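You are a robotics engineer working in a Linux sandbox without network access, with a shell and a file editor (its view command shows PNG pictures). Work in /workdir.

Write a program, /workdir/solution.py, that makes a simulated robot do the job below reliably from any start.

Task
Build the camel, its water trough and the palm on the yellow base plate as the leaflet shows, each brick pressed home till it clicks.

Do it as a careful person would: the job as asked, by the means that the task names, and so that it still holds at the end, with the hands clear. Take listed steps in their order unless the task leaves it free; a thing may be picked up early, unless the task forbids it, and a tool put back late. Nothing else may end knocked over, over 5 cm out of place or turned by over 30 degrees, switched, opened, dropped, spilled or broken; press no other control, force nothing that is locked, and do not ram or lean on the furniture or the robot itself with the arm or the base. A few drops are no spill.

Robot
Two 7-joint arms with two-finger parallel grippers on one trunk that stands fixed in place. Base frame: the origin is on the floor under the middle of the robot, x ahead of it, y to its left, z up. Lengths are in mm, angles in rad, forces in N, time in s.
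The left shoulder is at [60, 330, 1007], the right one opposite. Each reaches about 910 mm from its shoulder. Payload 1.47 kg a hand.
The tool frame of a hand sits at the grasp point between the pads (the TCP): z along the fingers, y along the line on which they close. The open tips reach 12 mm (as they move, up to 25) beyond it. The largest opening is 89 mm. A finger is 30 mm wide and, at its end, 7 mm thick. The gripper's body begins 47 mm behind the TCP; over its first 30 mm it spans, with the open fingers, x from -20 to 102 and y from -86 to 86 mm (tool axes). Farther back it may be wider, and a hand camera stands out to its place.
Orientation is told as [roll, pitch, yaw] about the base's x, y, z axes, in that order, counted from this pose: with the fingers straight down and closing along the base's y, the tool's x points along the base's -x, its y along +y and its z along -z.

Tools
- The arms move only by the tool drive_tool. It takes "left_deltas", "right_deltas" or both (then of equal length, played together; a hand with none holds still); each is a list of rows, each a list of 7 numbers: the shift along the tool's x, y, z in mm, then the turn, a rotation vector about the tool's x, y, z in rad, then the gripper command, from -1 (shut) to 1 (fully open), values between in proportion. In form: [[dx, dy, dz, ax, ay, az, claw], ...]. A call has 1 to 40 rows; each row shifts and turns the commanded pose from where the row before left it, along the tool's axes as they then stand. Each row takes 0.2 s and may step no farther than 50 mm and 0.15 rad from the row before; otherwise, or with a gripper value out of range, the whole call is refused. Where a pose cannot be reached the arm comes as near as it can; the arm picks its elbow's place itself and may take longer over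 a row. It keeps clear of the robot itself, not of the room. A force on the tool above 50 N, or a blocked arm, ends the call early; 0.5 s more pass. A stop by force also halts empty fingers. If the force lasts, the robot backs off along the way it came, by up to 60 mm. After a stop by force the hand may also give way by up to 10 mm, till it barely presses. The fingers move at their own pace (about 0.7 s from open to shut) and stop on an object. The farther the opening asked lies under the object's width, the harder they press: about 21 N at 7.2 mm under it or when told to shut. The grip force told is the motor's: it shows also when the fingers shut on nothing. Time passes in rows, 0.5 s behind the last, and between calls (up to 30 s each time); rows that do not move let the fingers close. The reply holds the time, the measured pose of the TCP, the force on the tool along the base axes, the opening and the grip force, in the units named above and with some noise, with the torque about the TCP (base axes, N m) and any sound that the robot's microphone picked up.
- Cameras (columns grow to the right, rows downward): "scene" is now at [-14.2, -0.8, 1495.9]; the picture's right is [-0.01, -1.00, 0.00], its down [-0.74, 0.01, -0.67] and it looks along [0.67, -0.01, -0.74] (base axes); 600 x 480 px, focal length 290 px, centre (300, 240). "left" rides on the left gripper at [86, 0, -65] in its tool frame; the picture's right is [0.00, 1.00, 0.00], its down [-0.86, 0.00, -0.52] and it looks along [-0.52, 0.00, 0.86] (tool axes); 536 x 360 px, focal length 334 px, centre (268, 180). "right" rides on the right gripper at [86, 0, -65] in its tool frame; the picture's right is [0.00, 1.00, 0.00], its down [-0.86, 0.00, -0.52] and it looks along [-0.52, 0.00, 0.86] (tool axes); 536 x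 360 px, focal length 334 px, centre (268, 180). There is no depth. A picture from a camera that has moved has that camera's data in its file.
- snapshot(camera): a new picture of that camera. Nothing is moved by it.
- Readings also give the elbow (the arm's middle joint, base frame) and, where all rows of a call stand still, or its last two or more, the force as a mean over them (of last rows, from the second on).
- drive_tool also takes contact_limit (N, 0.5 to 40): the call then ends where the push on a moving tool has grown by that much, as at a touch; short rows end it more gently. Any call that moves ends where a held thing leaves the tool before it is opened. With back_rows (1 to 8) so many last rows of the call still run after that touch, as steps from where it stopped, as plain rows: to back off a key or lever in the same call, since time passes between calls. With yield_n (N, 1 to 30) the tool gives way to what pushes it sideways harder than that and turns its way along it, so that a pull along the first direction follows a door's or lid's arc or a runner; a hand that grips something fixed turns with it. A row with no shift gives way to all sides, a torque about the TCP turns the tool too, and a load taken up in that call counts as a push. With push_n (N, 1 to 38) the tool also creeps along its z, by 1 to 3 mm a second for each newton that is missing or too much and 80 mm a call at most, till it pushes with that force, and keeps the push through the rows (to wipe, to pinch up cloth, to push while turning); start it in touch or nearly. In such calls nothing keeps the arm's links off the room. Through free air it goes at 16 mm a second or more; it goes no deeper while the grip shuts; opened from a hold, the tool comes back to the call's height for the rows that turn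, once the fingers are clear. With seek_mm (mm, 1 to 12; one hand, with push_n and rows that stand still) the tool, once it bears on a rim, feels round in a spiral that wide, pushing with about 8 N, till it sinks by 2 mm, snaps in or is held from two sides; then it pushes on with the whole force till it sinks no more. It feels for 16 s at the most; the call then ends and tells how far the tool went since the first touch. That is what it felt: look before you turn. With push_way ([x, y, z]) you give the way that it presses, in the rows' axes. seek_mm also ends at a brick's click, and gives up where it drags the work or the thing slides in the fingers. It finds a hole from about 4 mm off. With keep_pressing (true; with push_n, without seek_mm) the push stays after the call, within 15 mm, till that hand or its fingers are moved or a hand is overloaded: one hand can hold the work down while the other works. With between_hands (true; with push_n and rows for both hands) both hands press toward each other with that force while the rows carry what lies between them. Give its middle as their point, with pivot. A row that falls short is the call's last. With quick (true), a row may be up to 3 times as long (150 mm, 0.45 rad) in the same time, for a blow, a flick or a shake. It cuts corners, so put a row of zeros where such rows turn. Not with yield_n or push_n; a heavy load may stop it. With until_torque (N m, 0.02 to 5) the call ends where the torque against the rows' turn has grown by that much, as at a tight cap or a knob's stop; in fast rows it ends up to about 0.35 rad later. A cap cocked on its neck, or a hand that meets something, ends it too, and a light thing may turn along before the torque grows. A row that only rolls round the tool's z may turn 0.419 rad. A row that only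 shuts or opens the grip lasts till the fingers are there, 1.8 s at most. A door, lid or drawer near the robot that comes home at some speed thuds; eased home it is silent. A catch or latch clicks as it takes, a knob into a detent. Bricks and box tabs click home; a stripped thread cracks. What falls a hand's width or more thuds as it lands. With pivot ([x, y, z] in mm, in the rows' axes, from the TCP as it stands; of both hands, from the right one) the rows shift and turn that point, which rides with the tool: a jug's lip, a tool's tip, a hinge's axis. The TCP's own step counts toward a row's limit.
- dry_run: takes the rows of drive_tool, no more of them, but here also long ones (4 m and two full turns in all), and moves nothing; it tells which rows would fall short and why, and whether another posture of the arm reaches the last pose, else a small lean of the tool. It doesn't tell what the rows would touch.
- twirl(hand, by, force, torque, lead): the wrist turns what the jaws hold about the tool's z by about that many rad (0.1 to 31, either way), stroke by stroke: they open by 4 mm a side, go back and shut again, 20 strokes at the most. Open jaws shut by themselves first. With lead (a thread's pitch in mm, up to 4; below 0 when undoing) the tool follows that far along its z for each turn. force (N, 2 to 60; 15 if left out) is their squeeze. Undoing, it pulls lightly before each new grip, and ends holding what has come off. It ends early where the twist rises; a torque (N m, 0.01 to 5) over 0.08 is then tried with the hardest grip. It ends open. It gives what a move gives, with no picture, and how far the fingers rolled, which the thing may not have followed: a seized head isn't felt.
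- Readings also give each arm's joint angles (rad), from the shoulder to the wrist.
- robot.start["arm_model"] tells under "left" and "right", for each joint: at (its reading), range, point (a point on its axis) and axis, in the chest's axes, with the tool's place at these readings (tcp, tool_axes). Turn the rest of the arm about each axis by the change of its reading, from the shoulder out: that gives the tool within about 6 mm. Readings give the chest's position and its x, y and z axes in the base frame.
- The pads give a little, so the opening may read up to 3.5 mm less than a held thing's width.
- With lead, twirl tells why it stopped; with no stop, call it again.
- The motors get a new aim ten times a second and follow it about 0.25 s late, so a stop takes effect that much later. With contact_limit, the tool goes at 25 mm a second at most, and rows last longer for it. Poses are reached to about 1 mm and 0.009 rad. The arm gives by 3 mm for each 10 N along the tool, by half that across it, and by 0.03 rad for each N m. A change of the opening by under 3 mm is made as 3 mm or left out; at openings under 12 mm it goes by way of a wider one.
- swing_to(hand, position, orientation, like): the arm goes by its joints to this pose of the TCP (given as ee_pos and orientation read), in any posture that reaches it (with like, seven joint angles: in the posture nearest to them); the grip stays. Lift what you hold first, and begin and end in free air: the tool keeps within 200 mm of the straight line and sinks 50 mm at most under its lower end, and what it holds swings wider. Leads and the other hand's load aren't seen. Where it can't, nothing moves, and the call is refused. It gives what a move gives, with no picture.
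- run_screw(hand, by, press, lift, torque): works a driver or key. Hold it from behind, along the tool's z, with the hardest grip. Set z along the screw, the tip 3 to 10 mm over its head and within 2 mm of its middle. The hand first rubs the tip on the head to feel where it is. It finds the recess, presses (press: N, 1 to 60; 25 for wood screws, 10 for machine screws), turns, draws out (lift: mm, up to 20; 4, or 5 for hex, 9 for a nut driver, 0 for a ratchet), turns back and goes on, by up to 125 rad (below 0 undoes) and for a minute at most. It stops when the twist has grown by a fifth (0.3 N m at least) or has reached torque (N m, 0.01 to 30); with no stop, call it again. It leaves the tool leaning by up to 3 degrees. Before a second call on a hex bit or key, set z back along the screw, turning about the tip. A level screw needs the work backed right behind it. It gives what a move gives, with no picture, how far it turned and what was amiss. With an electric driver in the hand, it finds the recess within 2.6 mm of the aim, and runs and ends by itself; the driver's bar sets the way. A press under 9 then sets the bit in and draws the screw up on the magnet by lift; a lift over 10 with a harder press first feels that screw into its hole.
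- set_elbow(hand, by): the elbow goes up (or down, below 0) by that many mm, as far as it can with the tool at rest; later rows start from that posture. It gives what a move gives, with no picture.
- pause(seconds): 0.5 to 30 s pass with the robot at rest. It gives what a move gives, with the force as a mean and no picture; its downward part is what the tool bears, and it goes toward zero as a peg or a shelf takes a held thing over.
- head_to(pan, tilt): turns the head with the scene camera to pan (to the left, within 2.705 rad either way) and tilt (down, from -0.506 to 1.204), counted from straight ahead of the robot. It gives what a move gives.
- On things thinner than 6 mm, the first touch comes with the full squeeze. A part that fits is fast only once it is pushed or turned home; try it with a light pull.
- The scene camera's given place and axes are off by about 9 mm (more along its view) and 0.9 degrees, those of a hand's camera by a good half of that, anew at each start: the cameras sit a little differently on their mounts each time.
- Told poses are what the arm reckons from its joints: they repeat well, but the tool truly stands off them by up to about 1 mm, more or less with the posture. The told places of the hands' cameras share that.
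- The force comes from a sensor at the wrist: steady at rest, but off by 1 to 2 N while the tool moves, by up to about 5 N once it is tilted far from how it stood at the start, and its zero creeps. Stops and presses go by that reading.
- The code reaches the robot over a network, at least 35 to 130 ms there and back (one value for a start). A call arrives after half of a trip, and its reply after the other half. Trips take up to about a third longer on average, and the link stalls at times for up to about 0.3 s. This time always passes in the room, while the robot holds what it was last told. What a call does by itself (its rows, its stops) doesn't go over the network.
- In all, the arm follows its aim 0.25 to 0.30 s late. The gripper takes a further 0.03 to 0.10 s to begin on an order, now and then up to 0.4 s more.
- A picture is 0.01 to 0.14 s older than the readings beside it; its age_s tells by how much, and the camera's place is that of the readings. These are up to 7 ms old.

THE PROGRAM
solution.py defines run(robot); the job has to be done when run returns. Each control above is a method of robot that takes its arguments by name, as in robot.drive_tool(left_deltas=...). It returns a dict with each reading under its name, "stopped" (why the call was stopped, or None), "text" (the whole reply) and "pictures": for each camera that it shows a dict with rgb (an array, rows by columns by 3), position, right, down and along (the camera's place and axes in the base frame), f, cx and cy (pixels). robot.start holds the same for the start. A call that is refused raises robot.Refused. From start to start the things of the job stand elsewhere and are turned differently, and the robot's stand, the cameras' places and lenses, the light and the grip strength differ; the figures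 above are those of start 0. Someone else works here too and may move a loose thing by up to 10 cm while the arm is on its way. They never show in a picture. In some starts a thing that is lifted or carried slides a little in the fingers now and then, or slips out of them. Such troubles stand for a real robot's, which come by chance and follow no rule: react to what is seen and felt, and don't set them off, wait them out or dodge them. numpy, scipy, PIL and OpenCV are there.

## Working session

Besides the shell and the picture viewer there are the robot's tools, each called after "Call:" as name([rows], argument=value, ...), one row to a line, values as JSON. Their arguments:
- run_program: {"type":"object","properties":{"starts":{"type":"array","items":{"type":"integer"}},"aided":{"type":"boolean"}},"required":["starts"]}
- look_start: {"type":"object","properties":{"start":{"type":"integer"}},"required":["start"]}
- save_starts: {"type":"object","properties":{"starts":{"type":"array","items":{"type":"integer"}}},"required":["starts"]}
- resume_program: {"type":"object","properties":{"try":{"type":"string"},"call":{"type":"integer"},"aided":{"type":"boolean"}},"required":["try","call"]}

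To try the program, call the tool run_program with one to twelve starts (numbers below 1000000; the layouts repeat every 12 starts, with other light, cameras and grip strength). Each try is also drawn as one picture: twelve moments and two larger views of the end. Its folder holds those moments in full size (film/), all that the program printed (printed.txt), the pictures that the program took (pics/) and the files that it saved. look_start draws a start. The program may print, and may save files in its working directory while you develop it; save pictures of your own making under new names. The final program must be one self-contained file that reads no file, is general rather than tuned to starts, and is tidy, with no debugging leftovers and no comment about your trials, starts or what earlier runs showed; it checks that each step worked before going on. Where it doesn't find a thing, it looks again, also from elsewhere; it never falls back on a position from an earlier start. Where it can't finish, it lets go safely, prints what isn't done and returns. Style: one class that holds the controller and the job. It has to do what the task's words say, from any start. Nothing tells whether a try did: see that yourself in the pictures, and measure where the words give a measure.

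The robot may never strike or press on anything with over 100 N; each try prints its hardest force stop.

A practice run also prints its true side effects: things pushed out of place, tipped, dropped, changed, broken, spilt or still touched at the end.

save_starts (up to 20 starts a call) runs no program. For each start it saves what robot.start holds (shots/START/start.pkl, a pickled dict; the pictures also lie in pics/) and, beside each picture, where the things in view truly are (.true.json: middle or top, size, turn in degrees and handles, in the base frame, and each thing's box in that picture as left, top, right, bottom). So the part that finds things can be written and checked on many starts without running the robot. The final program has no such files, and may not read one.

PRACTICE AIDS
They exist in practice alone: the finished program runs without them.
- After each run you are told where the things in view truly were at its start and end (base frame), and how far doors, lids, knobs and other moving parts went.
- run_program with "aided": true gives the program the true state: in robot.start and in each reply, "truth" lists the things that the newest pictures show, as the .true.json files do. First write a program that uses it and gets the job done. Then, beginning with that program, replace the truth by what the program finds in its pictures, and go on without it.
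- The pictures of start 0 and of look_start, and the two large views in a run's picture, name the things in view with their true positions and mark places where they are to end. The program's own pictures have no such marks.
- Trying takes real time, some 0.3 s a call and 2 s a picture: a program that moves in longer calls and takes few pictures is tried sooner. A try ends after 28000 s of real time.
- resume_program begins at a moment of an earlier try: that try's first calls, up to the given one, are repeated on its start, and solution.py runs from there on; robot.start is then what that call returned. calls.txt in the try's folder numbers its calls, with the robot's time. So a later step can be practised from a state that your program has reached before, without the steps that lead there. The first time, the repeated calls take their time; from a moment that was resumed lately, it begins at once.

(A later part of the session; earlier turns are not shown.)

```bash
cd /workdir && cat b_core.py
```

```text
def table_front(view, near):
    """The pose of the middle of the table's front edge (x away from the robot) and half its length."""
    x, y = np.meshgrid(np.arange(-450, 150, 4.0) + near[0, 3], np.arange(-900, 900, 4.0) + near[1, 3], indexing="ij")
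    top = SimpleNamespace(light=sample(view.light, project(view, np.dstack([x, y, np.full(x.shape, near[2, 3])]))))
    middle = np.hypot(x - near[0, 3], y - near[1, 3]) < 120
    light = balanced(top, middle)
    bare = grown(shrunk((light.min(2) > 0.6 * light.max(2)) & (light.max(2) > 0.3), 2), 2)
    labels = cv2.connectedComponents(bare.astype(np.uint8))[1]
    table = labels == np.bincount(labels[bare & middle]).argmax()
    x, y = x[table.argmax(0), 0][table.any(0)], y[0, table.any(0)]
    inner = abs(y - near[1, 3]) < 300
    line = least_squares(lambda p: x[inner] - np.polyval(p, y[inner]), (0, np.median(x[inner])), loss="cauchy").x
    left, right = np.percentile(y[abs(x - np.polyval(line, y)) < 25], (100, 0))
    middle = (left + right) / 2
    return flat(np.polyval(line, middle), middle, near[2, 3], -np.arctan(line[0])), (left - right) / 2


# ---------------------------------------------------------------- the hand and the job

HANDS = ("right", "left")
DOWN = frame(turn=(np.pi, 0, 0))  # fingers down, camera towards +x
WIDE = 88.7
TABLE_GUESS = 740.0  # only where the search begins: the height is measured by touch
PLATE, LEAFLET = [("plate", SAME)], [("leaflet", SAME)]
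SPARE = 8.0  # how much wider than a brick the fingers open
BACK = flat(0, 0, -45)  # from a grip to the pose that looks at it

# The leaflet's steps: colour, shape, middle along the plate (+ is the palm's end), level,
# quarter turns, and the place along the plate over which the brick is held and pressed.
STEPS = [SimpleNamespace(colour=colour, shape=shape, held_at=held_at,
                         place=flat(along, 0, PLATE_HEIGHT + level * HEIGHT, quarters * np.pi / 2))
         for colour, shape, along, level, quarters, held_at in (
             ("brown", "2x2", -80, 0, 0, -80), ("brown", "2x2", -16, 0, 0, -16), ("blue", "2x2", 48, 0, 0, 48),
             ("orange", "2x2", -80, 1, 0, -80), ("orange", "2x2", -16, 1, 0, -16),
             ("orange", "2x8", -32, 2, 0, -48),
             ("orange", "2x2 sloped", -80, 3, 2, -78), ("red", "2x2", -48, 3, 0, -47),
             ("orange", "2x2 sloped", -16, 3, 0, -15),
             ("white", "2x2", -48, 4, 0, -48), ("orange", "2x2", 16, 3, 0, 17),
             ("orange", "2x2", 16, 4, 0, 16), ("orange", "2x3 sloped", 24, 5, 0, 16),
             ("brown", "2x2", 96, 0, 0, 96), ("brown", "2x2", 96, 1, 0, 96),
             ("brown", "2x2", 96, 2, 0, 96), ("brown", "2x2", 96, 3, 0, 96),
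             ("green", "2x4", 96, 4, 1, 96), ("green", "2x4", 96, 5, 0, 96), ("green", "2x2", 96, 6, 0, 96))]
FINISHED = PLATE + [(step.shape, step.place) for step in STEPS]


def share_seen(view, shape, place):
    """The share of a part that is in the picture and not behind the fingers or what stands fixed."""
    points = apply(place, MODELS[shape].points)
    seen = (sample(view.free, project(view, points)) > 0) & (norm(points - view.camera[:3, 3], axis=1) < 520)
    for other, pose in view.fixed:
        seen &= ~behind_hull(apply(inv(pose), points), apply(inv(pose), view.camera[:3, 3]), MODELS[other].bounds)
    return seen.mean()


def note_colour(view, brick):
    """Glare pales a brick, so its colour is taken from the picture that shows it purest."""
    light = view.shares[shrunk(silhouette(view, brick.shape, brick.place), 2) & view.seen]
    if len(light) > 30:
        colour, purity = colour_of(light)
        if purity > brick.purity:
            brick.colour, brick.purity = colour, purity


def symmetries(shape):
    """The turns that leave a part as it is."""
    return turned(SAME, {"2x2": (0, 90, 180, 270), "2x2 sloped": (0,), "2x3 sloped": (0,)}.get(shape, (0, 180)))


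def tool(position, heading, lean=(0, 0)):
    """A hand's pose from the way its camera stands out and its lean (a level rotation vector)."""
    return frame(position, (*lean, 0)) @ flat(0, 0, 0, heading) @ DOWN


def tip(opening):
    """How far the fingertips reach beyond the grasp point."""
    return np.interp(opening, (0, 16, 32, 48, 64, 82.8, WIDE), (24.5, 25.1, 24.9, 23.3, 20.2, 14.7, 12.4))


def finger_points(opening, side):
    end = tip(opening)
    return np.array([(x, side * (opening / 2 + y), z)
                     for z, thick in ((end, 7.5), (end - 10, 9.5), (end - 20, 12), (end - 30, 19), (-47, 42))
                     for y in (0, thick) for x in np.linspace(-15, 15, 7)])


def hand_points(opening):
    """Points on the outside of the fingers, gripper, camera and wrist, in the tool's frame."""
    wide = max(opening / 2 + 42, 60)
    body = product((-20, 20), np.linspace(-wide, wide, 9), (-47, -77))
    camera = product(np.linspace(40, 102, 4), (-22, 0, 22), (-47, -90))
    wrist = [(r * np.cos(angle), 58 * np.sin(angle), z) for angle in np.arange(12) * np.pi / 6
             for r, z in ((40, -80), (42, -115), (45, -150), (55, -190), (58, -230), (58, -270))]
    return np.vstack([finger_points(opening, 1), finger_points(opening, -1), *body, *camera, *wrist])


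def width_in(hold, shape):
    """The width between the pads of a part that has this pose in the tool's frame."""
    return np.ptp(apply(hold, MODELS[shape].outer)[:, 1])


def gap(points, shape, place):
    """The least distance from the points to a part; the leaflet gets a margin."""
    bounds = MODELS[shape].bounds
    distance = (apply(inv(place), points) @ bounds[:, :3].T - bounds[:, 3]).max(1).min()
    return distance - (8 if shape == "leaflet" else 0)


def body_points(shape, place):
    model = MODELS[shape]
    return apply(place, np.vstack([model.outer, model.points[model.kinds == EDGE][::3]]))


@cache
def pressing_poses(number):
    """The tool's poses on the plate that can press home the brick of a step."""
    step, poses = STEPS[number], []
    for heading in (0, 180) if "sloped" in step.shape else (0, 180, 90, -90):
        for height in (29, 33):
            pose = flat(step.held_at, 0, step.place[2, 3] + height, np.radians(heading)) @ DOWN
            width = width_in(inv(pose) @ step.place, step.shape)
            points = apply(pose, hand_points(min(width + SPARE, WIDE)))
            if width < 70 and min(gap(points, *part) for part in FINISHED[:number + 1]) > 2.5:
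                poses.append(pose)
                break
    return poses


@cache
def moving_grips(shape):
    """Ways to take a standing brick just to move it: the tool's pose on it and the pose the pads give it."""
    grips = []
    for roll, pitch, quarter in product((0, 8, -8), (0, 10, -10, 20, -20, 30, -30), range(4)):
        along, across = np.roll(MODELS[shape].half, quarter)
        lip = quarter % 2 and "sloped" in shape
        if across < 35 and not (lip and roll):
            for shift in (0, -40, 40) if along > 60 else (0,):
                poses = []
                for lean in (roll, 0):
                    pose = frame(turn=(0, -np.radians(pitch), 0)) @ frame(turn=(np.radians(lean), 0, 0)) @ DOWN
                    lowest = apply(pose, np.vstack([finger_points(2 * across + abs(lean), side) for side in (1, -1)]))[:, 2].min()
                    x, y, _ = apply(pose, (-8 * np.sign(pitch), 0, tip(2 * across) - 6))
                    floor = 1.2 if lip else 4 if pitch == roll == 0 else 2.5
                    poses.append(flat(0, 0, 0, quarter * np.pi / 2) @ flat(shift - x, -y, floor - lowest) @ pose)
                grips.append((abs(pitch) + 5 * abs(roll) + 25 * lip + abs(shift) / 3, *poses))
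    return [grip[1:] for grip in sorted(grips, key=lambda grip: grip[0])]


def name(brick):
    return f"{brick.colour} {brick.shape} brick"


class CamelBuilder:
    """Finds the plate and the bricks, brings the plate within reach of both hands and builds on it."""

    def __init__(self, robot):
        self.robot, self.reading = robot, robot.start
        self.aim = {hand: self.pose(hand) for hand in HANDS}  # the commanded poses
        self.opening = dict.fromkeys(HANDS, WIDE)
        self.mount = dict.fromkeys(HANDS, SAME)  # true camera poses in the told ones
        axes = np.array(robot.start["chest axes"])
        self.shoulder = {hand: robot.start["chest position"] + robot.start["arm_model"][hand]["point"][0] @ axes
                         for hand in HANDS}
        self.active = None  # the hand that is out over the table
        self.held = None  # what it holds: a part, with its pose in the tool's frame as "hold"
        self.table, self.front, self.half_width = TABLE_GUESS, None, None
        self.plate = self.site = self.leaflet = None
        self.built = list(PLATE)  # shapes and their places on the plate
        self.loose = []  # bricks on the table: colour, shape, place

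    # ------------------------------------------------------------ readings and rows

    def pose(self, hand):
        pose = frame(self.reading[hand + "_ee_pos"],
                     Rotation.from_euler("xyz", self.reading[hand + "_orientation"]).as_rotvec())
        return pose @ frame(turn=(0, np.pi, 0))

    def force(self, hand):
        return np.array(self.reading[hand + "_force"], float)

    def holding(self, hand):
        return abs(self.reading[hand + "_width"] + 1 - width_in(self.held.hold, self.held.shape)) < 4

    def drive(self, hand, poses, opening=None, **options):
        """Plays one commanded pose a row; gives the reason if the call was stopped."""
        if opening is not None:
            self.opening[hand] = opening
        claw = float(np.clip(2 * self.opening[hand] / WIDE - 1, -1, 1))
        for first in range(0, len(poses), 40):
            chain = [self.aim[hand]] + poses[first:first + 40]
            steps = [inv(here) @ there for here, there in zip(chain, chain[1:])]
            rows = [[*step[:3, 3].tolist(), *turn_of(step).tolist(), claw] for step in steps]
            self.reading = self.robot.drive_tool(**{hand + "_deltas": rows}, **options)
            self.aim[hand] = self.pose(hand) if self.reading["stopped"] else chain[-1]
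            if self.reading["stopped"]:
                return self.reading["stopped"]
        return None

    def set_opening(self, hand, opening):
        self.drive(hand, [self.aim[hand]] * 2, opening)

    def bearing(self, hand, pose):
        x, y, _ = pose[:3, 3] - self.shoulder[hand]
        return np.arctan2(y, x)

    def split(self, hand, pose, roll=0.0):
        """Position, heading and lean of a pose; of all like headings the one nearest to the wrist's roll."""
        axis = np.cross(-UP, pose[:3, 2])
        lean = axis[:2] * np.arctan2(norm(axis), -pose[2, 2]) / max(norm(axis), 1e-9)
        near = self.bearing(hand, pose) + roll
        return np.r_[pose[:3, 3], near + wrapped(yaw_of(frame(turn=(*-lean, 0)) @ pose) - near), lean]

    def here(self, hand):
        roll = self.reading[hand + "_joint angles"][6]
        return self.split(hand, self.aim[hand], roll if hand == "left" else -roll)

    @staticmethod
    def leg(start, end, step=45.0):
        """Poses on the straight way between two split poses, the end included."""
        way = end - start
        count = int(max(norm(way[:3]) / step, (abs(way[3]) + norm(way[4:])) / 0.14)) + 1
        return [tool(v[:3], v[3], v[4:]) for v in np.linspace(start, end, count + 1)[1:]]

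    def catch_up(self, hand, slack):
        """Where a pose wasn't reached, the robot counts on from where the hand is."""
        miss = inv(self.aim[hand]) @ self.pose(hand)
        if norm(miss[:3, 3]) > slack or norm(turn_of(miss)) > slack / 120:
            self.aim[hand] = self.pose(hand)

    def move(self, hand, goal, opening=None, step=45.0, **options):
        """A straight move that ends unloaded; gives the reason if it was stopped."""
        start = self.here(hand)
        end = self.split(hand, goal, start[3] - self.bearing(hand, goal))
        stopped = self.drive(hand, self.leg(start, end, step), opening, **options)
        self.catch_up(hand, 4)
        return stopped

    def withdraw(self, hand, height, opening=None):
        goal = raised(self.pose(hand), height)
        for _ in range(3):
            if not self.move(hand, goal, opening, step=15):
                break

    # ------------------------------------------------------------ reach and room

    def reaches(self, hand, pose, spare=0):
        """Whether the arm reaches the pose without its wrist rolling to the stop."""
        wrist = pose[:3, 3] - 247 * pose[:3, 2] - self.shoulder[hand]
        along = wrist @ pose[:3, 2]
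        roll = self.split(hand, pose)[3] - self.bearing(hand, pose)
        return np.hypot(along, norm(wrist - along * pose[:3, 2]) - 76) < 644 - spare and abs(roll) < np.pi - 0.45

    def model_parts(self):
        return [(shape, self.plate @ place) for shape, place in self.built]

    def screens(self, but=None):
        return [(brick.shape, brick.place) for brick in self.loose if brick is not but]

    def carried(self):
        return [(self.held.shape, self.pose(self.active) @ self.held.hold)] if self.held else []

    def room(self, points, but=None, model=True):
        """The least distance from the points to the things on the table."""
        parts = self.screens(but) + [("leaflet", self.leaflet)] * (self.leaflet is not None)
        if model and self.plate is not None:
            parts += self.model_parts()
        low = points[points[:, 2] < max(self.table + 60, points[:, 2].min() + 1)]
        return min([gap(low if place[2, 3] < self.table + 8 and shape != "leaflet" else points,
                        shape, place) for shape, place in parts], default=np.inf)

    def on_table(self, points, margin):
        local = apply(inv(self.front), points)
        return (local[..., 0] > margin) & (local[..., 0] < 430) & (abs(local[..., 1]) < self.half_width - margin)

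    def outline(self, hand, opening=None):
        """Points on the hand and on what it holds, in the tool's frame."""
        if self.held is None or hand != self.active:
            return hand_points(self.reading[hand + "_width"] if opening is None else opening)
        hold, shape = self.held.hold, self.held.shape
        return np.vstack([hand_points(width_in(hold, shape)), body_points(shape, hold)])

    def route(self, hand, goal, opening):
        """The lowest way to the goal that keeps clear of everything: up, across and down."""
        start, end = self.here(hand), self.split(hand, goal)
        points = np.vstack([self.outline(hand), self.outline(hand, opening)])
        for back, lift in product((0, 70, 140), range(0, 220, 15)):
            first, last = start.copy(), end.copy()
            first[2], last[2] = np.maximum((start[2], end[2]), min(start[2], end[2]) + lift)
            corners = [start, first, last, end]
            if back:
                corners[2:2] = [first - (back, 0, 0, 0, 0, 0), last - (back, 0, 0, 0, 0, 0)]
            across = [pose for one, other in zip(corners[1:-2], corners[2:-1]) for pose in self.leg(one, other, 14)]
< truncated lines 294-320 >
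... hand
        self.travel(hand, tool(self.shoulder[hand] + (400, side * 190, -40), -np.pi / 2))
        self.active = None

    def lose(self, hand):
        """Looks for a brick that has left the hand; always false."""
        print(f"The {name(self.held)} has slipped out of the {hand} hand; looking for it.")
        self.held = None
        view = self.overview(hand, self.pose(hand)[:2, 3], 330)
        if view is not None:
            self.fit_model(view)
            self.read_table(view)
        return False

    # ------------------------------------------------------------ seeing

    def look(self, hand):
        """A picture from the hand, once it has come to rest."""
        self.reading = self.robot.pause(seconds=0.5)
        self.catch_up(hand, 1.5)
        view = make_view(self.robot.snapshot(camera=hand)["pictures"][hand], self.mount[hand])
        view.tool = self.pose(hand)
        for side in (1, -1):
            finger = apply(view.tool, finger_points(self.reading[hand + "_width"], side))
            view.free[grown(shadow(view, finger), 2)] = 0
        return view

    def overview(self, hand, spot, distance, headings=(-90, 90, 0, -45, 45, -135, 135, 180)):
        """Looks at a spot on the table from about that far, from the first side that the hand can get to."""
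        for heading, pitch in product(np.radians(headings), np.radians((0, 15, -15))):
            pose = flat(*spot[:2], self.table, heading) @ frame(turn=(0, -pitch, 0)) @ DOWN
            pose = pose @ flat(0.42 * distance - 86, 0, 65 - 0.91 * distance)
            opening = None if self.held else WIDE
            if self.reaches(hand, pose) and self.room(apply(pose, hand_points(WIDE))) > 15:
                if self.travel(hand, pose, opening):
                    return self.look(hand)
        return None

    def scan_scene(self):
        """The scene picture with a first guess of the plate in it."""
        for pan, tilt in ((0, 0.82), (0, 0.65), (0.4, 0.82), (-0.4, 0.82)):
            self.reading = self.robot.head_to(pan=pan, tilt=tilt)
            view = make_view(self.robot.snapshot(camera="scene")["pictures"]["scene"])
            spots = ground(view, np.indices(view.free.shape)[::-1].transpose(1, 2, 0), self.table)
            region = (abs(spots[..., 0] - 750) < 250) & (abs(spots[..., 1]) < 500)
            for patch in patches(view, grown(yellow(balanced(view, region)) & region, 1), self.table + 8, 5000):
                if 190 < patch.length < 260:
                    return view, raised(patch.pose, -8)
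        raise RuntimeError("the yellow base plate can't be seen")

    def fit_model(self, view, screens=()):
        """Fits the plate with what is built on it near its known pose; true if it is there."""
        screens = self.screens() + self.carried() + list(screens)
        start = flat(*self.plate[:2, 3], self.table, yaw_of(self.plate))
        pose = search(view, self.built, turned(start, (0, -1.5, 1.5)), 6, screens, coarse=2)
        pose = refine(view, self.built, pose, (3, 3, 1, 0.002, 0.002, 0.03), screens)
        scores = [quality(view, self.built, other, screens) for other in stud_steps(pose)]
        if scores[0] < max(0.45, max(scores) - 0.04):
            return False
        self.plate = pose
        return True

    def fit_hold(self, view):
        """Fits how the held brick sits between the pads, where it may have slid; true if it is seen there."""
        pads = view.tool @ frame((0, 0, 15), (np.pi / 2, 0, 0))
        parts = [(self.held.shape, inv(pads) @ view.tool @ self.held.hold)]
        fits = [refine(view, parts, pads, (1, 0.3, 0.3, 0.005, 0.005, 0.01))]
        fits.append(search(view, parts, turned(pads, range(-30, 31, 3)), 14, coarse=2))
        fits[1] = refine(view, parts, fits[1], (3, 3, 0.3, 0.005, 0.005, 0.05))
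        scores = [quality(view, parts, pose) for pose in fits]
        slid = int(scores[1] > scores[0] + 0.015)
        self.held.hold = inv(view.tool) @ fits[slid] @ parts[0][1]
        return scores[slid] > 0.4

    def spot_model(self, view, heights=(0,)):
        """Finds the plate anywhere in a picture by its colour; true if it is there."""
        spots = ground(view, np.indices(view.free.shape)[::-1].transpose(1, 2, 0), self.table)
        usable = (view.free > 0) & self.on_table(spots, 0) & ~silhouette(view, "leaflet", self.leaflet)
        if not usable.any():
            return False
        fits, screens = [], self.carried()
        for patch in patches(view, grown(yellow(balanced(view, usable)) & usable, 3), self.table + 8, 2000)[:2]:
            for height in heights:
                starts = turned(raised(patch.pose, height - 8), np.add.outer((0, 180), np.arange(-6, 7, 2)).ravel())
                pose = search(view, self.built, starts, 24, screens, coarse=2)
                pose = refine(view, self.built, pose, (3, 3, 3, 0, 0, 0.03), screens)
                pose = count_studs(view, self.built, pose, screens)
                pose = refine(view, self.built, pose, (3, 3, 3, 0, 0, 0.03), screens)
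                fits.append((quality(view, self.built, pose, screens), pose))
        score, pose = max(fits, key=lambda fit: fit[0], default=(0, None))
        if score > 0.42:
            if len(self.built) == 1 and np.sin(yaw_of(pose)) > 0:
                pose = pose @ flat(0, 0, 0, np.pi)
            self.plate = pose
        return score > 0.42

    def find_model(self, hand):
        """Looks for the plate around its last known place."""
        for shift, headings in (((0, 0), (180, 0, -90, 90)), ((0, -110), (-90, 0)), ((0, 110), (90, 0))):
            view = self.overview(hand, self.plate[:2, 3] + shift, 380, headings)
            if view is not None and self.spot_model(view):
                return view
        raise RuntimeError("the base plate is lost")

    def calibrate(self, hand):
        """Finds how the hand's camera really sits, from views of the plate on all sides."""
        for _ in range(3):
            view = self.overview(hand, self.plate[:2, 3], 340, (-90, 90, 0) if hand == "right" else (90, -90, 0))
            if view is not None and self.spot_model(view, (0, -12, 12)):
                views = self.views_round(hand, view)
                if len(views) >= 4 and self.solve_mount(hand, views) < 0.8:
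                    return views
            self.mount[hand] = SAME
            self.park(hand)
            self.plate = self.scan_scene()[1]
        raise RuntimeError(f"the {hand} camera can't be calibrated on the plate")

    def views_round(self, hand, first):
        views = []
        bearing = self.bearing(hand, self.plate)
        centre = self.plate[:3, 3] + (-55 * np.cos(bearing), -55 * np.sin(bearing), 95)
        for roll in (None, *np.radians((-135, -45, 45, 135)) * (1 if hand == "right" else -1)):
            if roll is not None and not self.travel(hand, tool(centre, bearing + roll)):
                continue
            view = first if roll is None else self.look(hand)
            pose = search(view, PLATE, turned(self.plate, (-1, 0, 1)), 14, coarse=2)
            for _ in range(2):
                pose = count_studs(view, PLATE, refine(view, PLATE, pose, (4, 4, 4, 0.02, 0.02, 0.02)))
            if quality(view, PLATE, pose) > 0.45:
                view.plate, view.told = inv(view.camera) @ pose, view.camera @ inv(self.mount[hand])
                views.append(view)
                self.solve_mount(hand, views)
        return views

    def solve_mount(self, hand, views):
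        """Fits the camera's mount and the plate's pose to the views; gives the mean error left."""
        corners, start = MODELS["plate"].corners, flat(*self.plate[:2, 3], self.table, yaw_of(self.plate))

        def errors(v):
            plate, mount = start @ flat(v[6], v[7], 0, v[8]), frame(v[:3], v[3:6])
            misses = [(apply(view.told @ mount @ view.plate, corners) - apply(plate, corners)).ravel()
                      * (150 / norm(view.plate[:3, 3])) for view in views]
            return np.concatenate(misses + [v[:3] * 0.1, v[3:6] * 100])

        fit = least_squares(errors, np.zeros(9))
        self.mount[hand], self.plate = frame(fit.x[:3], fit.x[3:6]), start @ flat(fit.x[6], fit.x[7], 0, fit.x[8])
        for view in views:
            view.camera = view.told @ self.mount[hand]
        return abs(fit.fun).mean()

    def feel_table(self, hand, views):
        """Measures the table's height by touching the plate's studs."""
        near = min((self.plate @ flat(x, 0, PLATE_HEIGHT + STUD_HEIGHT + tip(9)) for x in (-64, 64)),
                   key=lambda pose: norm(pose[:3, 3] - self.shoulder[hand]))
        for touch in (pose @ DOWN for pose in turned(near, (0, 180))):
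            if self.reaches(hand, touch) and self.travel(hand, raised(touch, 30), 9):
                if self.move(hand, raised(touch, -25), step=2.5, contact_limit=3):
                    self.table += self.pose(hand)[2, 3] - touch[2, 3]
                    self.withdraw(hand, 30)
                    self.solve_mount(hand, views)
                    return
        raise RuntimeError("the plate can't be touched")

    def explore(self):
        """Finds the table, the plate and the leaflet, and calibrates both hands' cameras."""
        for hand in HANDS:
            self.park(hand)
        scene, self.plate = self.scan_scene()
        guess = self.plate
        self.front, self.half_width = table_front(scene, guess)
        self.leaflet = locate(scene, LEAFLET, turned(flat(guess[0, 3] + 180, guess[1, 3], self.table),
                                                     range(-33, 34, 3)), 220, coarse=2)[0]
        self.feel_table("right", self.calibrate("right"))
        shift = flat(*(self.plate - guess)[:3, 3])
        self.front, self.leaflet = shift @ self.front, shift @ self.leaflet
        view = self.overview("right", self.leaflet[:2, 3] - (70, 0), 400, (180, 135, -90))
        if view is not None:
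            pose, score = locate(view, LEAFLET, turned(self.leaflet, np.arange(-6, 6.1, 0.75)), 35, coarse=2)
            self.leaflet = pose if score > 0.45 else self.leaflet
            self.read_table(view)
        self.survey("right")
        self.calibrate("left")
        self.survey("left")

    def survey(self, hand, headings=None):
        """Looks over the hand's side of the table."""
        side = np.sign(self.shoulder[hand][1])
        for y in (130, 280, 430):
            view = self.overview(hand, apply(self.front, (165, side * y, 0)), 370,
                                 headings or (side * 90, -side * 90, 0))
            if view is not None:
                self.read_table(view)

    def read_table(self, view):
        """Brings the list of loose bricks up to date from a hand's picture."""
        scale = view.f / norm(ground(view, view.centre, self.table) - view.camera[:3, 3])
        spots = ground(view, np.indices(view.free.shape)[::-1].transpose(1, 2, 0), self.table)
        view.fixed = self.model_parts() + self.carried() + [("leaflet", self.leaflet)]
        view.seen = (view.free > 0) & ~grown(np.any([silhouette(view, *part) for part in view.fixed], 0), 2 * scale)
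        ranges = norm(spots - view.camera[:3, 3], axis=2)
        view.seen &= ranges < 520
        unknown = view.seen & self.on_table(spots, 8)
        if unknown.sum() < 2000:
            return
        view.shares = balanced(view, unknown)
        self.loose = [brick for brick in self.loose if self.follow(view, brick)]
        marked = coloured(view.shares) | (norm(view.field, axis=2) > 0.5)
        marked = shrunk(grown(marked & unknown, 4 * scale), 4 * scale)
        for _ in range(30):
            for brick in self.loose:
                marked &= ~grown(silhouette(view, brick.shape, brick.place), 2 * scale)
            depth = cv2.distanceTransform(marked.astype(np.uint8), cv2.DIST_L2, 5) * ranges / view.f
            pixel = np.unravel_index(depth.argmax(), depth.shape)
            if depth[pixel] < 8.5:
                break
            spot = ground(view, pixel[::-1], self.table + 12)
            self.identify(view, flat(*spot[:2], self.table))
            marked &= norm(spots - spots[pixel], axis=2) > 12

    def near(self, brick):
        """The parts that may hide some of a brick."""
        parts = self.screens(brick) + self.model_parts()
        return [part for part in parts if 20 < apart(part[1], brick.place) < 150] + self.carried()

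    def follow(self, view, brick):
        """Fits a known brick anew where the picture shows it well; false if it has gone."""
        if share_seen(view, brick.shape, brick.place) < 0.8:
            return True
        distance, colour = norm(view.camera[:3, 3] - brick.place[:3, 3]), brick.colour
        pose = flat(*brick.place[:2, 3], self.table)
        parts = [(brick.shape, inv(pose) @ brick.place)]
        pose, score = locate(view, parts, turned(pose, (0, -3, 3)), 4, self.near(brick))
        if score < 0.4:
            return score > 0.25 and distance > 1.2 * brick.distance
        if distance < 1.2 * brick.distance:
            brick.place = pose @ parts[0][1]
        note_colour(view, brick)
        if distance < 0.9 * brick.distance or brick.colour != colour:
            self.choose_shape(view, brick)
        return True

    def choose_shape(self, view, brick):
        """Of the bricks of its colour that could stand there, takes the one with most edges in the picture."""
        fits, screens = [], self.near(brick)
        for shape in sorted({step.shape for step in STEPS if step.colour == brick.colour}):
            half, parts = MODELS[shape].half, [(shape, SAME)]
            starts = turned(brick.place, range(0, 360 // len(symmetries(shape)), 90))
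            pose, score = locate(view, parts, starts, half[0] - 3, screens, 2)
            if (abs(apply(inv(pose), brick.place[:3, 3])[:2]) < half).all():
                fits.append((score, len(agreement(view, parts, pose, screens)), shape, pose))
        if not fits:
            return False
        level = 0.62 * max(fit[0] for fit in fits)
        score, _, shape, pose = max(fits, key=lambda fit: (fit[0] - level) * fit[1])
        if score < 0.45 or share_seen(view, shape, pose) < 0.9:
            return False
        brick.shape, brick.place, brick.distance = shape, pose, norm(view.camera[:3, 3] - pose[:3, 3])
        return True

    def identify(self, view, spot):
        """Lists the brick that stands at a spot, if one does."""
        brick = SimpleNamespace(shape="2x2", place=spot, colour=None, purity=-1.0)
        brick.place = locate(view, [("2x2", SAME)], turned(spot, range(0, 90, 6)), 14, self.near(brick), 2)[0]
        note_colour(view, brick)
        if self.choose_shape(view, brick):
            points = apply(brick.place, MODELS[brick.shape].points)
            self.loose = [other for other in self.loose if gap(points, other.shape, other.place) > -4] + [brick]
```

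```bash
cd /workdir && cat c_job.py
```

```text
    # ------------------------------------------------------------ taking and putting down

    def forget(self, brick):
        self.loose = [other for other in self.loose if other is not brick]

    def clearance(self, hand, pose, width, brick=None):
        """The room that the open hand has at a grip and on its way in; negative out of reach."""
        if not (self.reaches(hand, pose) and self.reaches(hand, pose @ BACK)):
            return -1.0
        points = hand_points(width + SPARE)
        return self.room(np.vstack([apply(pose, points), apply(pose @ BACK, points)]), brick)

    def pick(self, hand, brick, grip, hold):
        """Takes a loose brick after a close look at it; true if it is in the hand."""
        width, wanted = width_in(hold, brick.shape), name(brick)
        for _ in range(3):
            planned = brick.place
            if not self.travel(hand, planned @ grip @ BACK, width + SPARE):
                return False
            self.read_table(self.look(hand))
            if not any(brick is other for other in self.loose) or name(brick) != wanted:
                return False
            if self.clearance(hand, brick.place @ grip, width, brick) < 1.5:
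                return False
            if apart(planned, brick.place) < 5 and norm(turn_of(inv(planned) @ brick.place)) < 0.15:
                break
        pose = brick.place @ grip
        self.forget(brick)
        self.move(hand, pose @ flat(0, 0, -32))
        if not self.move(hand, pose, contact_limit=5):
            brick.hold = hold.copy()
            brick.hold[::2, 3] = (inv(self.pose(hand)) @ brick.place)[::2, 3]
            self.held = brick
            self.set_opening(hand, 0)
            if not self.holding(hand):
                self.held = None
                self.set_opening(hand, max(width, self.reading[hand + "_width"]) + SPARE)
        self.move(hand, raised(self.pose(hand), 4), step=4)
        self.move(hand, pose @ BACK, step=20)
        if self.held is None:
            self.read_table(self.look(hand))
            return False
        return self.holding(hand) or self.lose(hand)

    def let_go(self, hand):
        """Opens the hand a little and draws it back; gives the brick, with its place."""
        brick, self.held = self.held, None
        brick.place, brick.distance = self.pose(hand) @ brick.hold, np.inf
        self.set_opening(hand, min(width_in(brick.hold, brick.shape) + SPARE, WIDE))
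        goal = self.pose(hand) @ BACK
        for _ in range(2):
            if not self.move(hand, goal, step=15):
                break
        return brick

    def free_place(self, hand, brick, hold):
        """The nearest place to set a brick down from which it can be taken straight to the model."""
        spots = apply(self.front, [(x, y, 0) for x in range(45, 300, 15) for y in range(-520, 521, 15)])
        spots = [spot for spot in spots if self.reaches(hand, tool(spot + 30 * UP, 0), 25)]
        others = self.screens(brick) + [("plate", place) for place in self.plate_way()]
        step = next(number for number, step in reversed(list(enumerate(STEPS))) if name(step) == name(brick))
        for margin, spot in product((26, 16), sorted(spots, key=lambda spot: norm(spot - brick.place[:3, 3]))):
            if any(gap(spot[None] + UP, shape, place) < margin + 16 + 25 * (shape == "plate") for shape, place in others):
                continue
            for place in turned(flat(*spot, yaw_of(brick.place)), (0, 45, -45, 90, -90, 135, -135, 180)):
                points, pose = body_points(brick.shape, place), place @ inv(hold)
                moved = SimpleNamespace(shape=brick.shape, place=place)
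                if (self.reaches(hand, pose) and self.on_table(points, 22).all()
                        and min(gap(points, *part) - 25 * (part[0] == "plate") for part in others) > margin
                        and self.clearance(hand, pose, width_in(hold, brick.shape), brick) > 6
                        and any(way.cost < 20 for way in self.ways(moved, step, brick, self.site))):
                    return place
        return None

    def put_down(self, hand):
        """Sets the held brick down on a free place of the table."""
        brick = self.held
        for _ in range(4):
            place = self.free_place(hand, brick, brick.hold)
            if place is None or not self.travel(hand, place @ inv(brick.hold) @ BACK):
                break
            view = self.look(hand)
            self.fit_hold(view)
            self.read_table(view)
            pose = place @ inv(brick.hold)
            if self.room(apply(pose, self.outline(hand))) < 5:
                continue
            self.move(hand, raised(pose, 10), step=15, contact_limit=5)
            self.move(hand, raised(pose, -4), step=2, contact_limit=2.5)
            if not self.holding(hand):
                self.lose(hand)
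                return
            if self.pose(hand)[2, 3] < pose[2, 3] + 6:
                self.let_go(hand)
                brick.place = flat(*brick.place[:2, 3], self.table, yaw_of(brick.place))
                self.loose.append(brick)
                return
            self.withdraw(hand, 45)

    def shift(self, brick):
        """Moves a brick to a free place; false if no hand can take it."""
        for least, (grip, aligned), hand in product((5, 2), moving_grips(brick.shape), self.nearest_hands(brick.place)):
            hold = inv(aligned)
            if (self.clearance(hand, brick.place @ grip, width_in(hold, brick.shape), brick) > least
                    and self.free_place(hand, brick, hold) is not None):
                if self.pick(hand, brick, grip, hold):
                    self.put_down(hand)
                return True
        return False

    def nearest_hands(self, place):
        return sorted(HANDS, key=lambda hand: norm(place[:3, 3] - self.shoulder[hand]))

    # ------------------------------------------------------------ the working place

    def workable(self, plate):
        """Whether both hands can press home all bricks that are left with the plate there."""
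        return self.on_table(body_points("plate", plate), 5).all() and all(
            any(self.reaches(hand, plate @ pose) and gap(apply(plate @ pose, hand_points(50)), "leaflet", self.leaflet) > 5
                for pose in pressing_poses(number))
            for hand in HANDS for number in range(len(self.built) - 1, len(STEPS)))

    def plate_way(self, site=None):
        """The plate's poses on the straight way from where it is to the working place."""
        site = self.site if site is None else site
        start = np.r_[self.plate[:2, 3], self.table, yaw_of(self.plate)]
        way = np.r_[site[:2, 3] - start[:2], 0, wrapped(yaw_of(site) - start[3])]
        count = int(max(norm(way[:2]), 110 * abs(way[3])) / 8) + 1
        return [flat(*(start + share * way)) for share in np.linspace(0, 1, count + 1)[1:]]

    def blockers(self, site):
        way = self.plate_way(site)
        points = {id(brick): body_points(brick.shape, brick.place) for brick in self.loose}
        return [brick for brick in self.loose if gap(points[id(brick)], "plate", site) < 16
                or min(gap(points[id(brick)], "plate", place) for place in way) < 6]

    def choose_site(self):
        """A working place near the table's edge, between the shoulders, with few bricks in the way."""
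        middle = np.mean([self.shoulder[hand][1] for hand in HANDS]) - self.front[1, 3]
        sites = [self.front @ flat(x, middle + y, 0, side * np.pi / 2) for side in (-1, 1)
                 for x, y in product((85, 100, 70, 55), (15, 30, 0, 45, -15))]
        sites = [site for site in sites if abs(wrapped(yaw_of(site) - yaw_of(self.plate))) < 2 and self.workable(site)]
        if not sites:
            raise RuntimeError("there is no place for the plate that both hands reach")
        return min(sites, key=lambda site: len(self.blockers(site)))

    def plate_grips(self):
        """Tool poses on the plate to slide it by, with the width they grip: its own edges, or a brick on it."""
        width = 2 * MODELS["plate"].half[1]
        grips = [(flat(x, 0, tip(width) + 1, yaw) @ DOWN, width) for x in (0, 40, -40, 80, -80, 96, -96) for yaw in (0, np.pi)]
        grips = [(grip, width, 18) for grip, width in grips]
        for number in range(len(self.built) - 1):
            step = STEPS[number]
            grips += [(pose, width_in(inv(pose) @ step.place, step.shape), SPARE) for pose in pressing_poses(number)]
        return [(grip, width, spare) for grip, width, spare in grips
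                if all(gap(apply(grip, hand_points(width + spare)), *part) > 2 for part in self.built)]

    def bring_plate(self):
        """Slides the plate, with all that is on it, to the working place."""
        for (grip, width, spare), hand in product(self.plate_grips(), HANDS):
            poses = [place @ grip for place in [self.plate] + self.plate_way()]
            points = hand_points(width + spare)
            if all(self.reaches(hand, pose) and self.room(apply(pose, points), model=False) > 3 for pose in poses):
                break
        else:
            raise RuntimeError("no hand can take the plate")
        planned = self.plate
        if not self.travel(hand, planned @ grip @ BACK, width + spare):
            return
        view = self.look(hand)
        if not self.fit_model(view):
            self.read_table(self.find_model(hand))
            return
        self.read_table(view)
        if self.blockers(self.site):
            return
        pose = flat(*self.plate[:2, 3], self.table, yaw_of(self.plate)) @ grip
        self.move(hand, raised(pose, 25))
        if not self.move(hand, pose, contact_limit=5) or self.pose(hand)[2, 3] < pose[2, 3] + 2:
            self.set_opening(hand, 0)
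            if abs(self.reading[hand + "_width"] + 1 - width) < 4:
                way = [raised(place @ grip, 2.5) for place in [self.plate] + self.plate_way()]
                self.drive(hand, way + [self.site @ grip], contact_limit=10)
                self.plate = self.pose(hand) @ inv(grip)
            self.set_opening(hand, width + spare)
        self.withdraw(hand, 45)
        if not self.fit_model(self.look(hand)):
            self.find_model(hand)

    # ------------------------------------------------------------ building

    def ways(self, brick, number, but=None, plate=None):
        """The ways to take a loose brick and press it home in one go, each with a cost."""
        step, plate = STEPS[number], self.plate if plate is None else plate
        for hand, (rank, pose), turn in product(HANDS, enumerate(pressing_poses(number)), symmetries(step.shape)):
            seat = step.place @ turn
            grip = inv(seat) @ pose
            if self.reaches(hand, plate @ pose):
                room = self.clearance(hand, brick.place @ grip, width_in(inv(grip), step.shape), but or brick)
                if room > 2 and gap(apply(plate @ pose, hand_points(50)), "leaflet", self.leaflet) > 5:
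                    roll = self.split(hand, brick.place @ grip)[3] - self.split(hand, plate @ pose)[3]
                    yield SimpleNamespace(hand=hand, brick=brick, grip=grip, seat=seat,
                                          cost=6 * rank + 4 * max(7 - room, 0) + 2 * abs(roll))

    def sits_well(self, hand, way):
        """Whether the brick, as it now sits in the hand, can still be pressed home."""
        slid = self.held.hold @ way.grip
        pose = way.seat @ inv(self.held.hold)
        points = apply(pose, hand_points(width_in(self.held.hold, self.held.shape) + SPARE))
        return (norm(turn_of(slid)) < 0.06 and abs(slid[0, 3]) < 3.5 and self.held.hold[2, 3] < 37
                and self.reaches(hand, self.plate @ pose) and min(gap(points, *part) for part in self.built) > 1.2)

    def line_up(self, hand, way):
        """Brings the held brick just over its studs; false if that can't be done as things stand."""
        top = max(place[2, 3] for _, place in self.built) + HEIGHT + STUD_HEIGHT - way.seat[2, 3]
        height = max(top + 12, 18) if apart(self.pose(hand), self.plate @ way.seat) > 25 else 18
        for _ in range(6):
            goal = self.plate @ flat(2.5, 0, height) @ way.seat @ inv(self.held.hold)
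            if apart(goal, self.pose(hand)) > 8:
                if not self.travel(hand, goal):
                    return False
            elif self.move(hand, goal, contact_limit=5):
                if not self.holding(hand):
                    return self.lose(hand)
                self.withdraw(hand, 30)
            view = self.look(hand)
            if not self.fit_hold(view):
                return False
            if not self.fit_model(view):
                self.read_table(self.find_model(hand))
                height = max(top + 12, 18)
                continue
            if not self.sits_well(hand, way):
                return False
            miss = inv(self.plate @ flat(2.5, 0, 18) @ way.seat) @ view.tool @ self.held.hold
            if norm(miss[:2, 3]) < 1.5 and abs(miss[2, 3]) < 4:
                return True
            height = 18
        return False

    def push(self, hand, goal, limit):
        """Presses down from where the hand is until a click or a force; gives the click and how far it sank.

        The soft arm slides outward and tilts under load, so each stroke makes up for both.
        """
        start, rest, levels = self.aim[hand], self.force(hand) * (1, 1, 0), []
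        bearing = self.bearing(hand, goal)
        slant = -np.array([0.4 * np.cos(bearing), 0.4 * np.sin(bearing), 1])
        shift, tilt, force = np.zeros(3), np.zeros(3), self.force(hand) - rest
        for _ in range(16):
            shift += np.clip(0.8 * (limit - force[2]), 1.5, 3) * slant + 0.25 * force * (1, 1, 0)
            tilt -= 0.6 * turn_of(self.pose(hand) @ inv(goal)) * (1, 1, 0)
            stopped = self.drive(hand, [frame(start[:3, 3] + shift, tilt) @ frame(turn=turn_of(start))])
            force = self.force(hand) - rest
            clicked = "click" in self.reading.get("heard", "")
            if force[2] > 2:
                levels.append(self.pose(hand)[2, 3])
            sunk = levels[0] - levels[-1] if levels else 0.0
            if stopped or clicked or force[2] > limit or (self.held and force[2] > 12 and sunk < 0.25):
                break
        self.drive(hand, [flat(*(self.pose(hand) - goal)[:3, 3]) @ goal])
        return clicked, sunk

    def press(self, hand, goal):
        """Steers the held brick onto its studs and presses; gives the click and how far it sank."""
        foot = (0, 0, self.held.hold[2, 3])
        shift = np.zeros(3)
        for count, height in enumerate((11, 8.4, 7.1, 5.8, 4.5, 3.2, 1.9)):
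            self.drive(hand, [flat(*shift) @ raised(goal, height)])
            if count == 0:
                rest = self.force(hand)
            if self.force(hand)[2] > rest[2] + 1:
                break
            shift -= (0.7 if count < 2 else 0.4) * (apply(self.pose(hand), foot) - apply(goal, foot)) * (1, 1, 0)
        return self.push(hand, goal, 18)

    def standing_proud(self, hand, step):
        """Looks at a step's brick on the model; gives how high it stands over its seat, or None if it isn't there."""
        view = self.look(hand)
        if not self.fit_model(view, [(step.shape, self.plate @ step.place)]):
            return None
        parts, seat = [(step.shape, SAME)], self.plate @ step.place
        fits = [refine(view, parts, raised(seat, height), (0.5, 0.5, 1.5, 0.02, 0.02, 0.02), self.model_parts())
                for height in (0, 3.5)]
        score, pose = max(((quality(view, parts, pose, self.model_parts()), pose) for pose in fits), key=lambda fit: fit[0])
        return apply(inv(seat) @ pose, MODELS[step.shape].studs)[:, 2].max() - HEIGHT if score > 0.4 else None

    def press_from_above(self, hand, step, pose):
        """Presses on a brick's studs with the fingers together; true at the click."""
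        goal = self.plate @ flat(*pose[:2, 3], step.place[2, 3] + HEIGHT + STUD_HEIGHT + tip(9), yaw_of(pose)) @ DOWN
        self.move(hand, raised(goal, 15), 9)
        self.move(hand, goal, step=3, contact_limit=3)
        clicked = self.push(hand, goal, 35)[0]
        self.move(hand, self.plate @ pose @ BACK, step=15)
        return clicked

    def fit_brick(self, hand, way, step):
        """Presses the held brick home; true if it is."""
        for nudge in ((0, 0), (0, 0), (0.5, 0), (-0.5, 0), (0, 0.5), (0, -0.5)):
            if not self.line_up(hand, way):
                return False
            goal = self.plate @ flat(*nudge, 0) @ way.seat @ inv(self.held.hold)
            clicked, sunk = self.press(hand, goal)
            if clicked or sunk > 0.5:
                break
            self.withdraw(hand, 14)
        else:
            return False
        brick = self.let_go(hand)
        for _ in range(2):
            proud = self.standing_proud(hand, step)
            if proud is not None and proud < 1.5 and clicked:
                return True
            if proud is not None and self.press_from_above(hand, step, way.seat @ way.grip):
                clicked = True
        raise RuntimeError(f"the {name(brick)} doesn't click home")

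    def advance(self):
        """Does the next thing that brings the job on."""
        number = len(self.built) - 1
        step = STEPS[number]
        if self.held is not None:
            return self.put_down(self.active)
        self.site = self.plate if self.workable(self.plate) else self.choose_site()
        if any(self.shift(brick) for brick in self.blockers(self.site)):
            return None
        if self.site is not self.plate:
            return self.bring_plate()
        bricks = [brick for brick in self.loose if name(brick) == name(step)]
        ways = [way for brick in bricks for way in self.ways(brick, number)]
        if ways:
            way = min(ways, key=lambda way: way.cost + 8 * (way.hand != self.active) + apart(way.brick.place, self.plate) / 20)
            if self.pick(way.hand, way.brick, way.grip, inv(way.grip)) and self.fit_brick(way.hand, way, step):
                self.built.append((step.shape, step.place))
        elif not any(self.shift(brick) for brick in bricks):
            neighbours = [other for other in self.loose for brick in bricks
                          if other is not brick and gap(body_points(brick.shape, brick.place), other.shape, other.place) < 22]
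            if not any(self.shift(brick) for brick in neighbours):
                for hand in HANDS:
                    self.survey(hand, np.random.default_rng(self.tries).permutation((90, -90, 0, 45, -45)).tolist())
        return None

    def build(self):
        self.explore()
        for count in range(1, len(FINISHED)):
            for self.tries in range(14):
                if len(self.built) == count:
                    self.advance()
            if len(self.built) == count:
                raise RuntimeError(f"the {name(STEPS[count - 1])} can't be put in place")

    def run(self):
        try:
            self.build()
            print("The camel, its trough and the palm are built.")
        except (RuntimeError, self.robot.Refused) as trouble:
            left = ", ".join(name(step) for step in STEPS[len(self.built) - 1:])
            print(f"Stopped because {trouble}. Not built: {left}.")
        if self.held is not None:
            self.put_down(self.active)
        if self.active is not None:
            self.park(self.active)


def run(robot):
    CamelBuilder(robot).run()
```

```bash
cd /workdir && cat dev.py dbg.py ed.py
```

```text
# ================================================================ DEV WRAPPER
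import pickle, time, traceback, copy, base64, builtins
np.set_printoptions(precision=2, suppress=True, linewidth=220)
LOG = []
def pr(T): return str(np.r_[T[:3, 3], np.degrees(Rotation.from_matrix(T[:3, :3]).as_euler('xyz'))].round(2).tolist()).replace(',', '')
def fmt(a):
    if isinstance(a, np.ndarray) and a.shape == (4, 4): return pr(a)
    if isinstance(a, SimpleNamespace):
        if hasattr(a, 'grip'): return 'way(%s %s grip%s cost %.0f)' % (a.hand, fmt(a.brick), pr(a.grip), a.cost)
        if hasattr(a, 'colour'): return '<%s %s %s>' % (a.colour, a.shape, pr(a.place))
        return '<view>'
    if isinstance(a, float): return '%.2f' % a
    if isinstance(a, (list, tuple)): return '(' + ' '.join(fmt(x) for x in a) + ')'
    return str(a)[:100]
class Proxy:
    def __init__(s, robot): s.r, s.n, s.start, s.Refused, s.t, s.depth = robot, 0, robot.start, robot.Refused, robot.start['clock'], 0; s.f = open('log.txt', 'w'); s.ctx = None; s.truth = None
    def log(s, *a): s.f.write('%4d %6.1f %s%s\n' % (s.n, s.t, ' ' * s.depth, ' '.join(str(x) for x in a))); s.f.flush()
    def __getattr__(s, k):
        def call(**kw):
            r = getattr(s.r, k)(**kw); s.n += 1; s.t = r.get('clock', s.t)
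            if r.get('truth'): s.truth = r['truth']
            if k == 'drive_tool':
                h = 'left' if 'left_deltas' in kw else 'right'; extra = ''
                if s.ctx is not None:
                    P = frame(r[h + '_ee_pos'], Rotation.from_euler('xyz', r[h + '_orientation']).as_rotvec()) @ frame(turn=(0, np.pi, 0))
                    extra = 'REL' + pr(inv(s.ctx) @ P)
                if extra or r['stopped'] or r.get('heard') or VERBOSE or 'out of reach' in r['text']:
                    s.log('.', h[0], len(kw[h + '_deltas']), extra or r[h + '_ee_pos'], 'F', r[h + '_force'], 'M', r[h + '_moment'], 'w', r[h + '_width'], 'g', r[h + '_gripper_force'], r.get('heard', ''), (r['stopped'] or '')[:90], 'OUT OF REACH' * ('out of reach' in r['text']))
            return r
        return call
VERBOSE = False
KEEP = 'mount table front half_width plate site leaflet built loose active held opening'.split()
class Dev(CamelBuilder):
    shots = []; states = {}
    def state(s): return copy.deepcopy({k: getattr(s, k) for k in KEEP})
    def look(s, hand):
        v = super().look(hand); s.shots.append((s.robot.n, hand, v.tool, s.reading[hand + '_width'], s.state(), s.robot.truth)); s.robot.log('LOOK', hand, pr(v.tool)); return v
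    def fit_model(s, view, *a):
        ok = super().fit_model(view, *a); s.robot.log('model', ok, pr(s.plate), 'q %.2f' % quality(view, s.built, s.plate, s.screens() + s.carried())); return ok
    def fit_hold(s, view):
        old = s.held.hold; ok = super().fit_hold(view); s.robot.log('hold', ok, s.held.hold[:3, 3], 'change', pr(s.held.hold @ inv(old)), 'q %.2f' % quality(view, [(s.held.shape, SAME)], view.tool @ s.held.hold)); return ok
    def read_table(s, view):
        old = {id(b): (name(b), b) for b in s.loose}; t = time.time(); super().read_table(view)
        new = [fmt(b) for b in s.loose if id(b) not in old or old[id(b)][0] != name(b)]; gone = [fmt(b) for n, b in old.values() if not any(b is o for o in s.loose)]
        if new or gone or time.time() - t > 2: s.robot.log('table', len(s.loose), 'new', new, 'gone', gone, '%.1fs' % (time.time() - t))
    def press(s, hand, goal):
        s.robot.ctx = goal
        try: r = super().press(hand, goal)
        finally: s.robot.ctx = None
        if r[0] and PROBE:
            keep = s.plate, s.held.hold; seat = inv(s.plate) @ goal @ s.held.hold; v = s.look(hand); s.fit_hold(v); s.fit_model(v)
            s.robot.log('PROBE', hand, 'tool-frame bias', pr(s.held.hold @ inv(s.plate @ seat) @ v.tool), 'seat-frame', pr(inv(s.plate @ seat) @ v.tool @ s.held.hold))
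        return r
    def press_from_above(s, hand, step, pose):
        s.robot.ctx = s.plate @ pose
        try: return super().press_from_above(hand, step, pose)
        finally: s.robot.ctx = None
    def advance(s):
        s.states[s.robot.n] = s.state(); s.robot.log('== ADVANCE step', len(s.built), name(STEPS[len(s.built) - 1]), 'cpu %.0f' % time.process_time()); s.save(); return super().advance()
    def save(s): pickle.dump((s.shots, s.states), open('dev.pkl', 'wb'))
def traced(n):
    inner = getattr(Dev, n)
    def f(s, *a, **k):
        s.robot.log('>', n, *[fmt(x) for x in a]); s.robot.depth += 1
        try: r = inner(s, *a, **k)
        finally: s.robot.depth -= 1
        if r is not None: s.robot.log('<', n, fmt(r))
        return r
    setattr(Dev, n, f)
for n in TRACE if 'TRACE' in dir() else 'calibrate feel_table survey pick put_down shift bring_plate line_up press standing_proud press_from_above lose find_model spot_model choose_site let_go'.split(): 
    if hasattr(Dev, n): traced(n)
_travel = Dev.travel
def travel(s, hand, goal, opening=None):
    ok = _travel(s, hand, goal, opening)
    if not ok: s.robot.log('TRAVEL FAILED', hand, pr(goal), 'at', pr(s.pose(hand)), s.reading[hand + '_joint angles'])
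    return ok
Dev.travel = travel
PROBE = False; RESUME = None; STOP = 99
def run(robot):
    p = Proxy(robot); c = Dev(p)
    if RESUME:
        for k, v in pickle.loads(base64.b64decode(RESUME)).items(): setattr(c, k, v)
        c.explore = lambda: None
    adv = c.advance
    def advance():
        if len(c.built) > STOP: raise RuntimeError('dev stop')
        adv()
    c.advance = advance
    try: c.run()
    except Exception: p.log(traceback.format_exc()); print(traceback.format_exc()[-200:])
    c.save(); print('built', len(c.built) - 1, 'calls', p.n, 'clock', p.t, 'cpu %.0f' % time.process_time())
import sys,json,pickle,glob,time
exec(open('a_vis.py').read()+open('b_core.py').read()+open('c_job.py').read())
from t5 import pr,draw,mont
np.set_printoptions(precision=2,suppress=True,linewidth=200)
class Fake:
    start=pickle.load(open('shots/0/start.pkl','rb'))
_c={}
def shots(run):
    if run not in _c: _c[run]=pickle.load(open(f'runs/{run}/dev.pkl','rb'))[0]
    return _c[run]
def picture(run,n):
    S=shots(run); k=[s[0] for s in S].index(n); hand=S[k][1]
    j=sum(s[1]==hand for s in S[:k])
    f=[f for f in sorted(glob.glob(f'runs/{run}/pics/*_{hand}.png'),key=lambda f:int(f.split('/')[-1].split('_')[0])) if '/000_' not in f][j]
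    p=json.load(open(f[:-3]+'json')); p['rgb']=cv2.imread(f)[:,:,::-1].copy(); return p,S[k]
def at(run,n):
    "controller state and view just after the look with call number n"
    import copy
    p,(n,hand,T,w,st,truth)=picture(run,n); c=CamelBuilder(Fake)
    for k,v in copy.deepcopy(st).items(): setattr(c,k,v)
    c.reading=dict(c.reading); c.reading[hand+'_width']=w; c.reading[hand+'_ee_pos']=T[:3,3]
    c.reading[hand+'_orientation']=Rotation.from_matrix((T@frame(turn=(0,-np.pi,0)))[:3,:3]).as_euler('xyz')
    c.robot=SimpleNamespace(snapshot=lambda camera:{'pictures':{hand:p}},pause=lambda **k:c.reading); c.active=hand
    v=c.look(hand); v.truth=truth; v.p=p; return c,v
def overlay(c,v,scale=1.5):
    it=[([(b.shape,SAME)],b.place) for b in c.loose if apart(b.place,v.camera)<450]+[(c.built,c.plate)]
    if c.held is not None: it.append(([(c.held.shape,SAME)],v.tool@c.held.hold))
    return draw(v,it,scale)
if __name__=='__main__':
    run=sys.argv[1]; ns=eval(sys.argv[2]); sc=float(sys.argv[4]) if len(sys.argv)>4 else 1.5; ims=[]
    for n in ns:
        c,v=at(run,n); ims.append(overlay(c,v,sc) if len(sys.argv)<6 else cv2.resize(v.rgb.astype(np.uint8),None,fx=sc,fy=sc,interpolation=cv2.INTER_CUBIC))
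    mont(ims,int(sys.argv[3]),'tmp/m.png',1,ns)
class Ed:
    def __init__(s,f): s.f=f; s.s=open(f).read()
    def rep(s,a,b):
        assert s.s.count(a)==1,(s.s.count(a),a); s.s=s.s.replace(a,b); return s
    def between(s,a,b,new):
        assert s.s.count(a)==1,(s.s.count(a),a); i=s.s.index(a); j=s.s.index(b,i+len(a)) if b else len(s.s); s.s=s.s[:i]+new+s.s[j:]; return s
    def save(s): open(s.f,'w').write(s.s)
```

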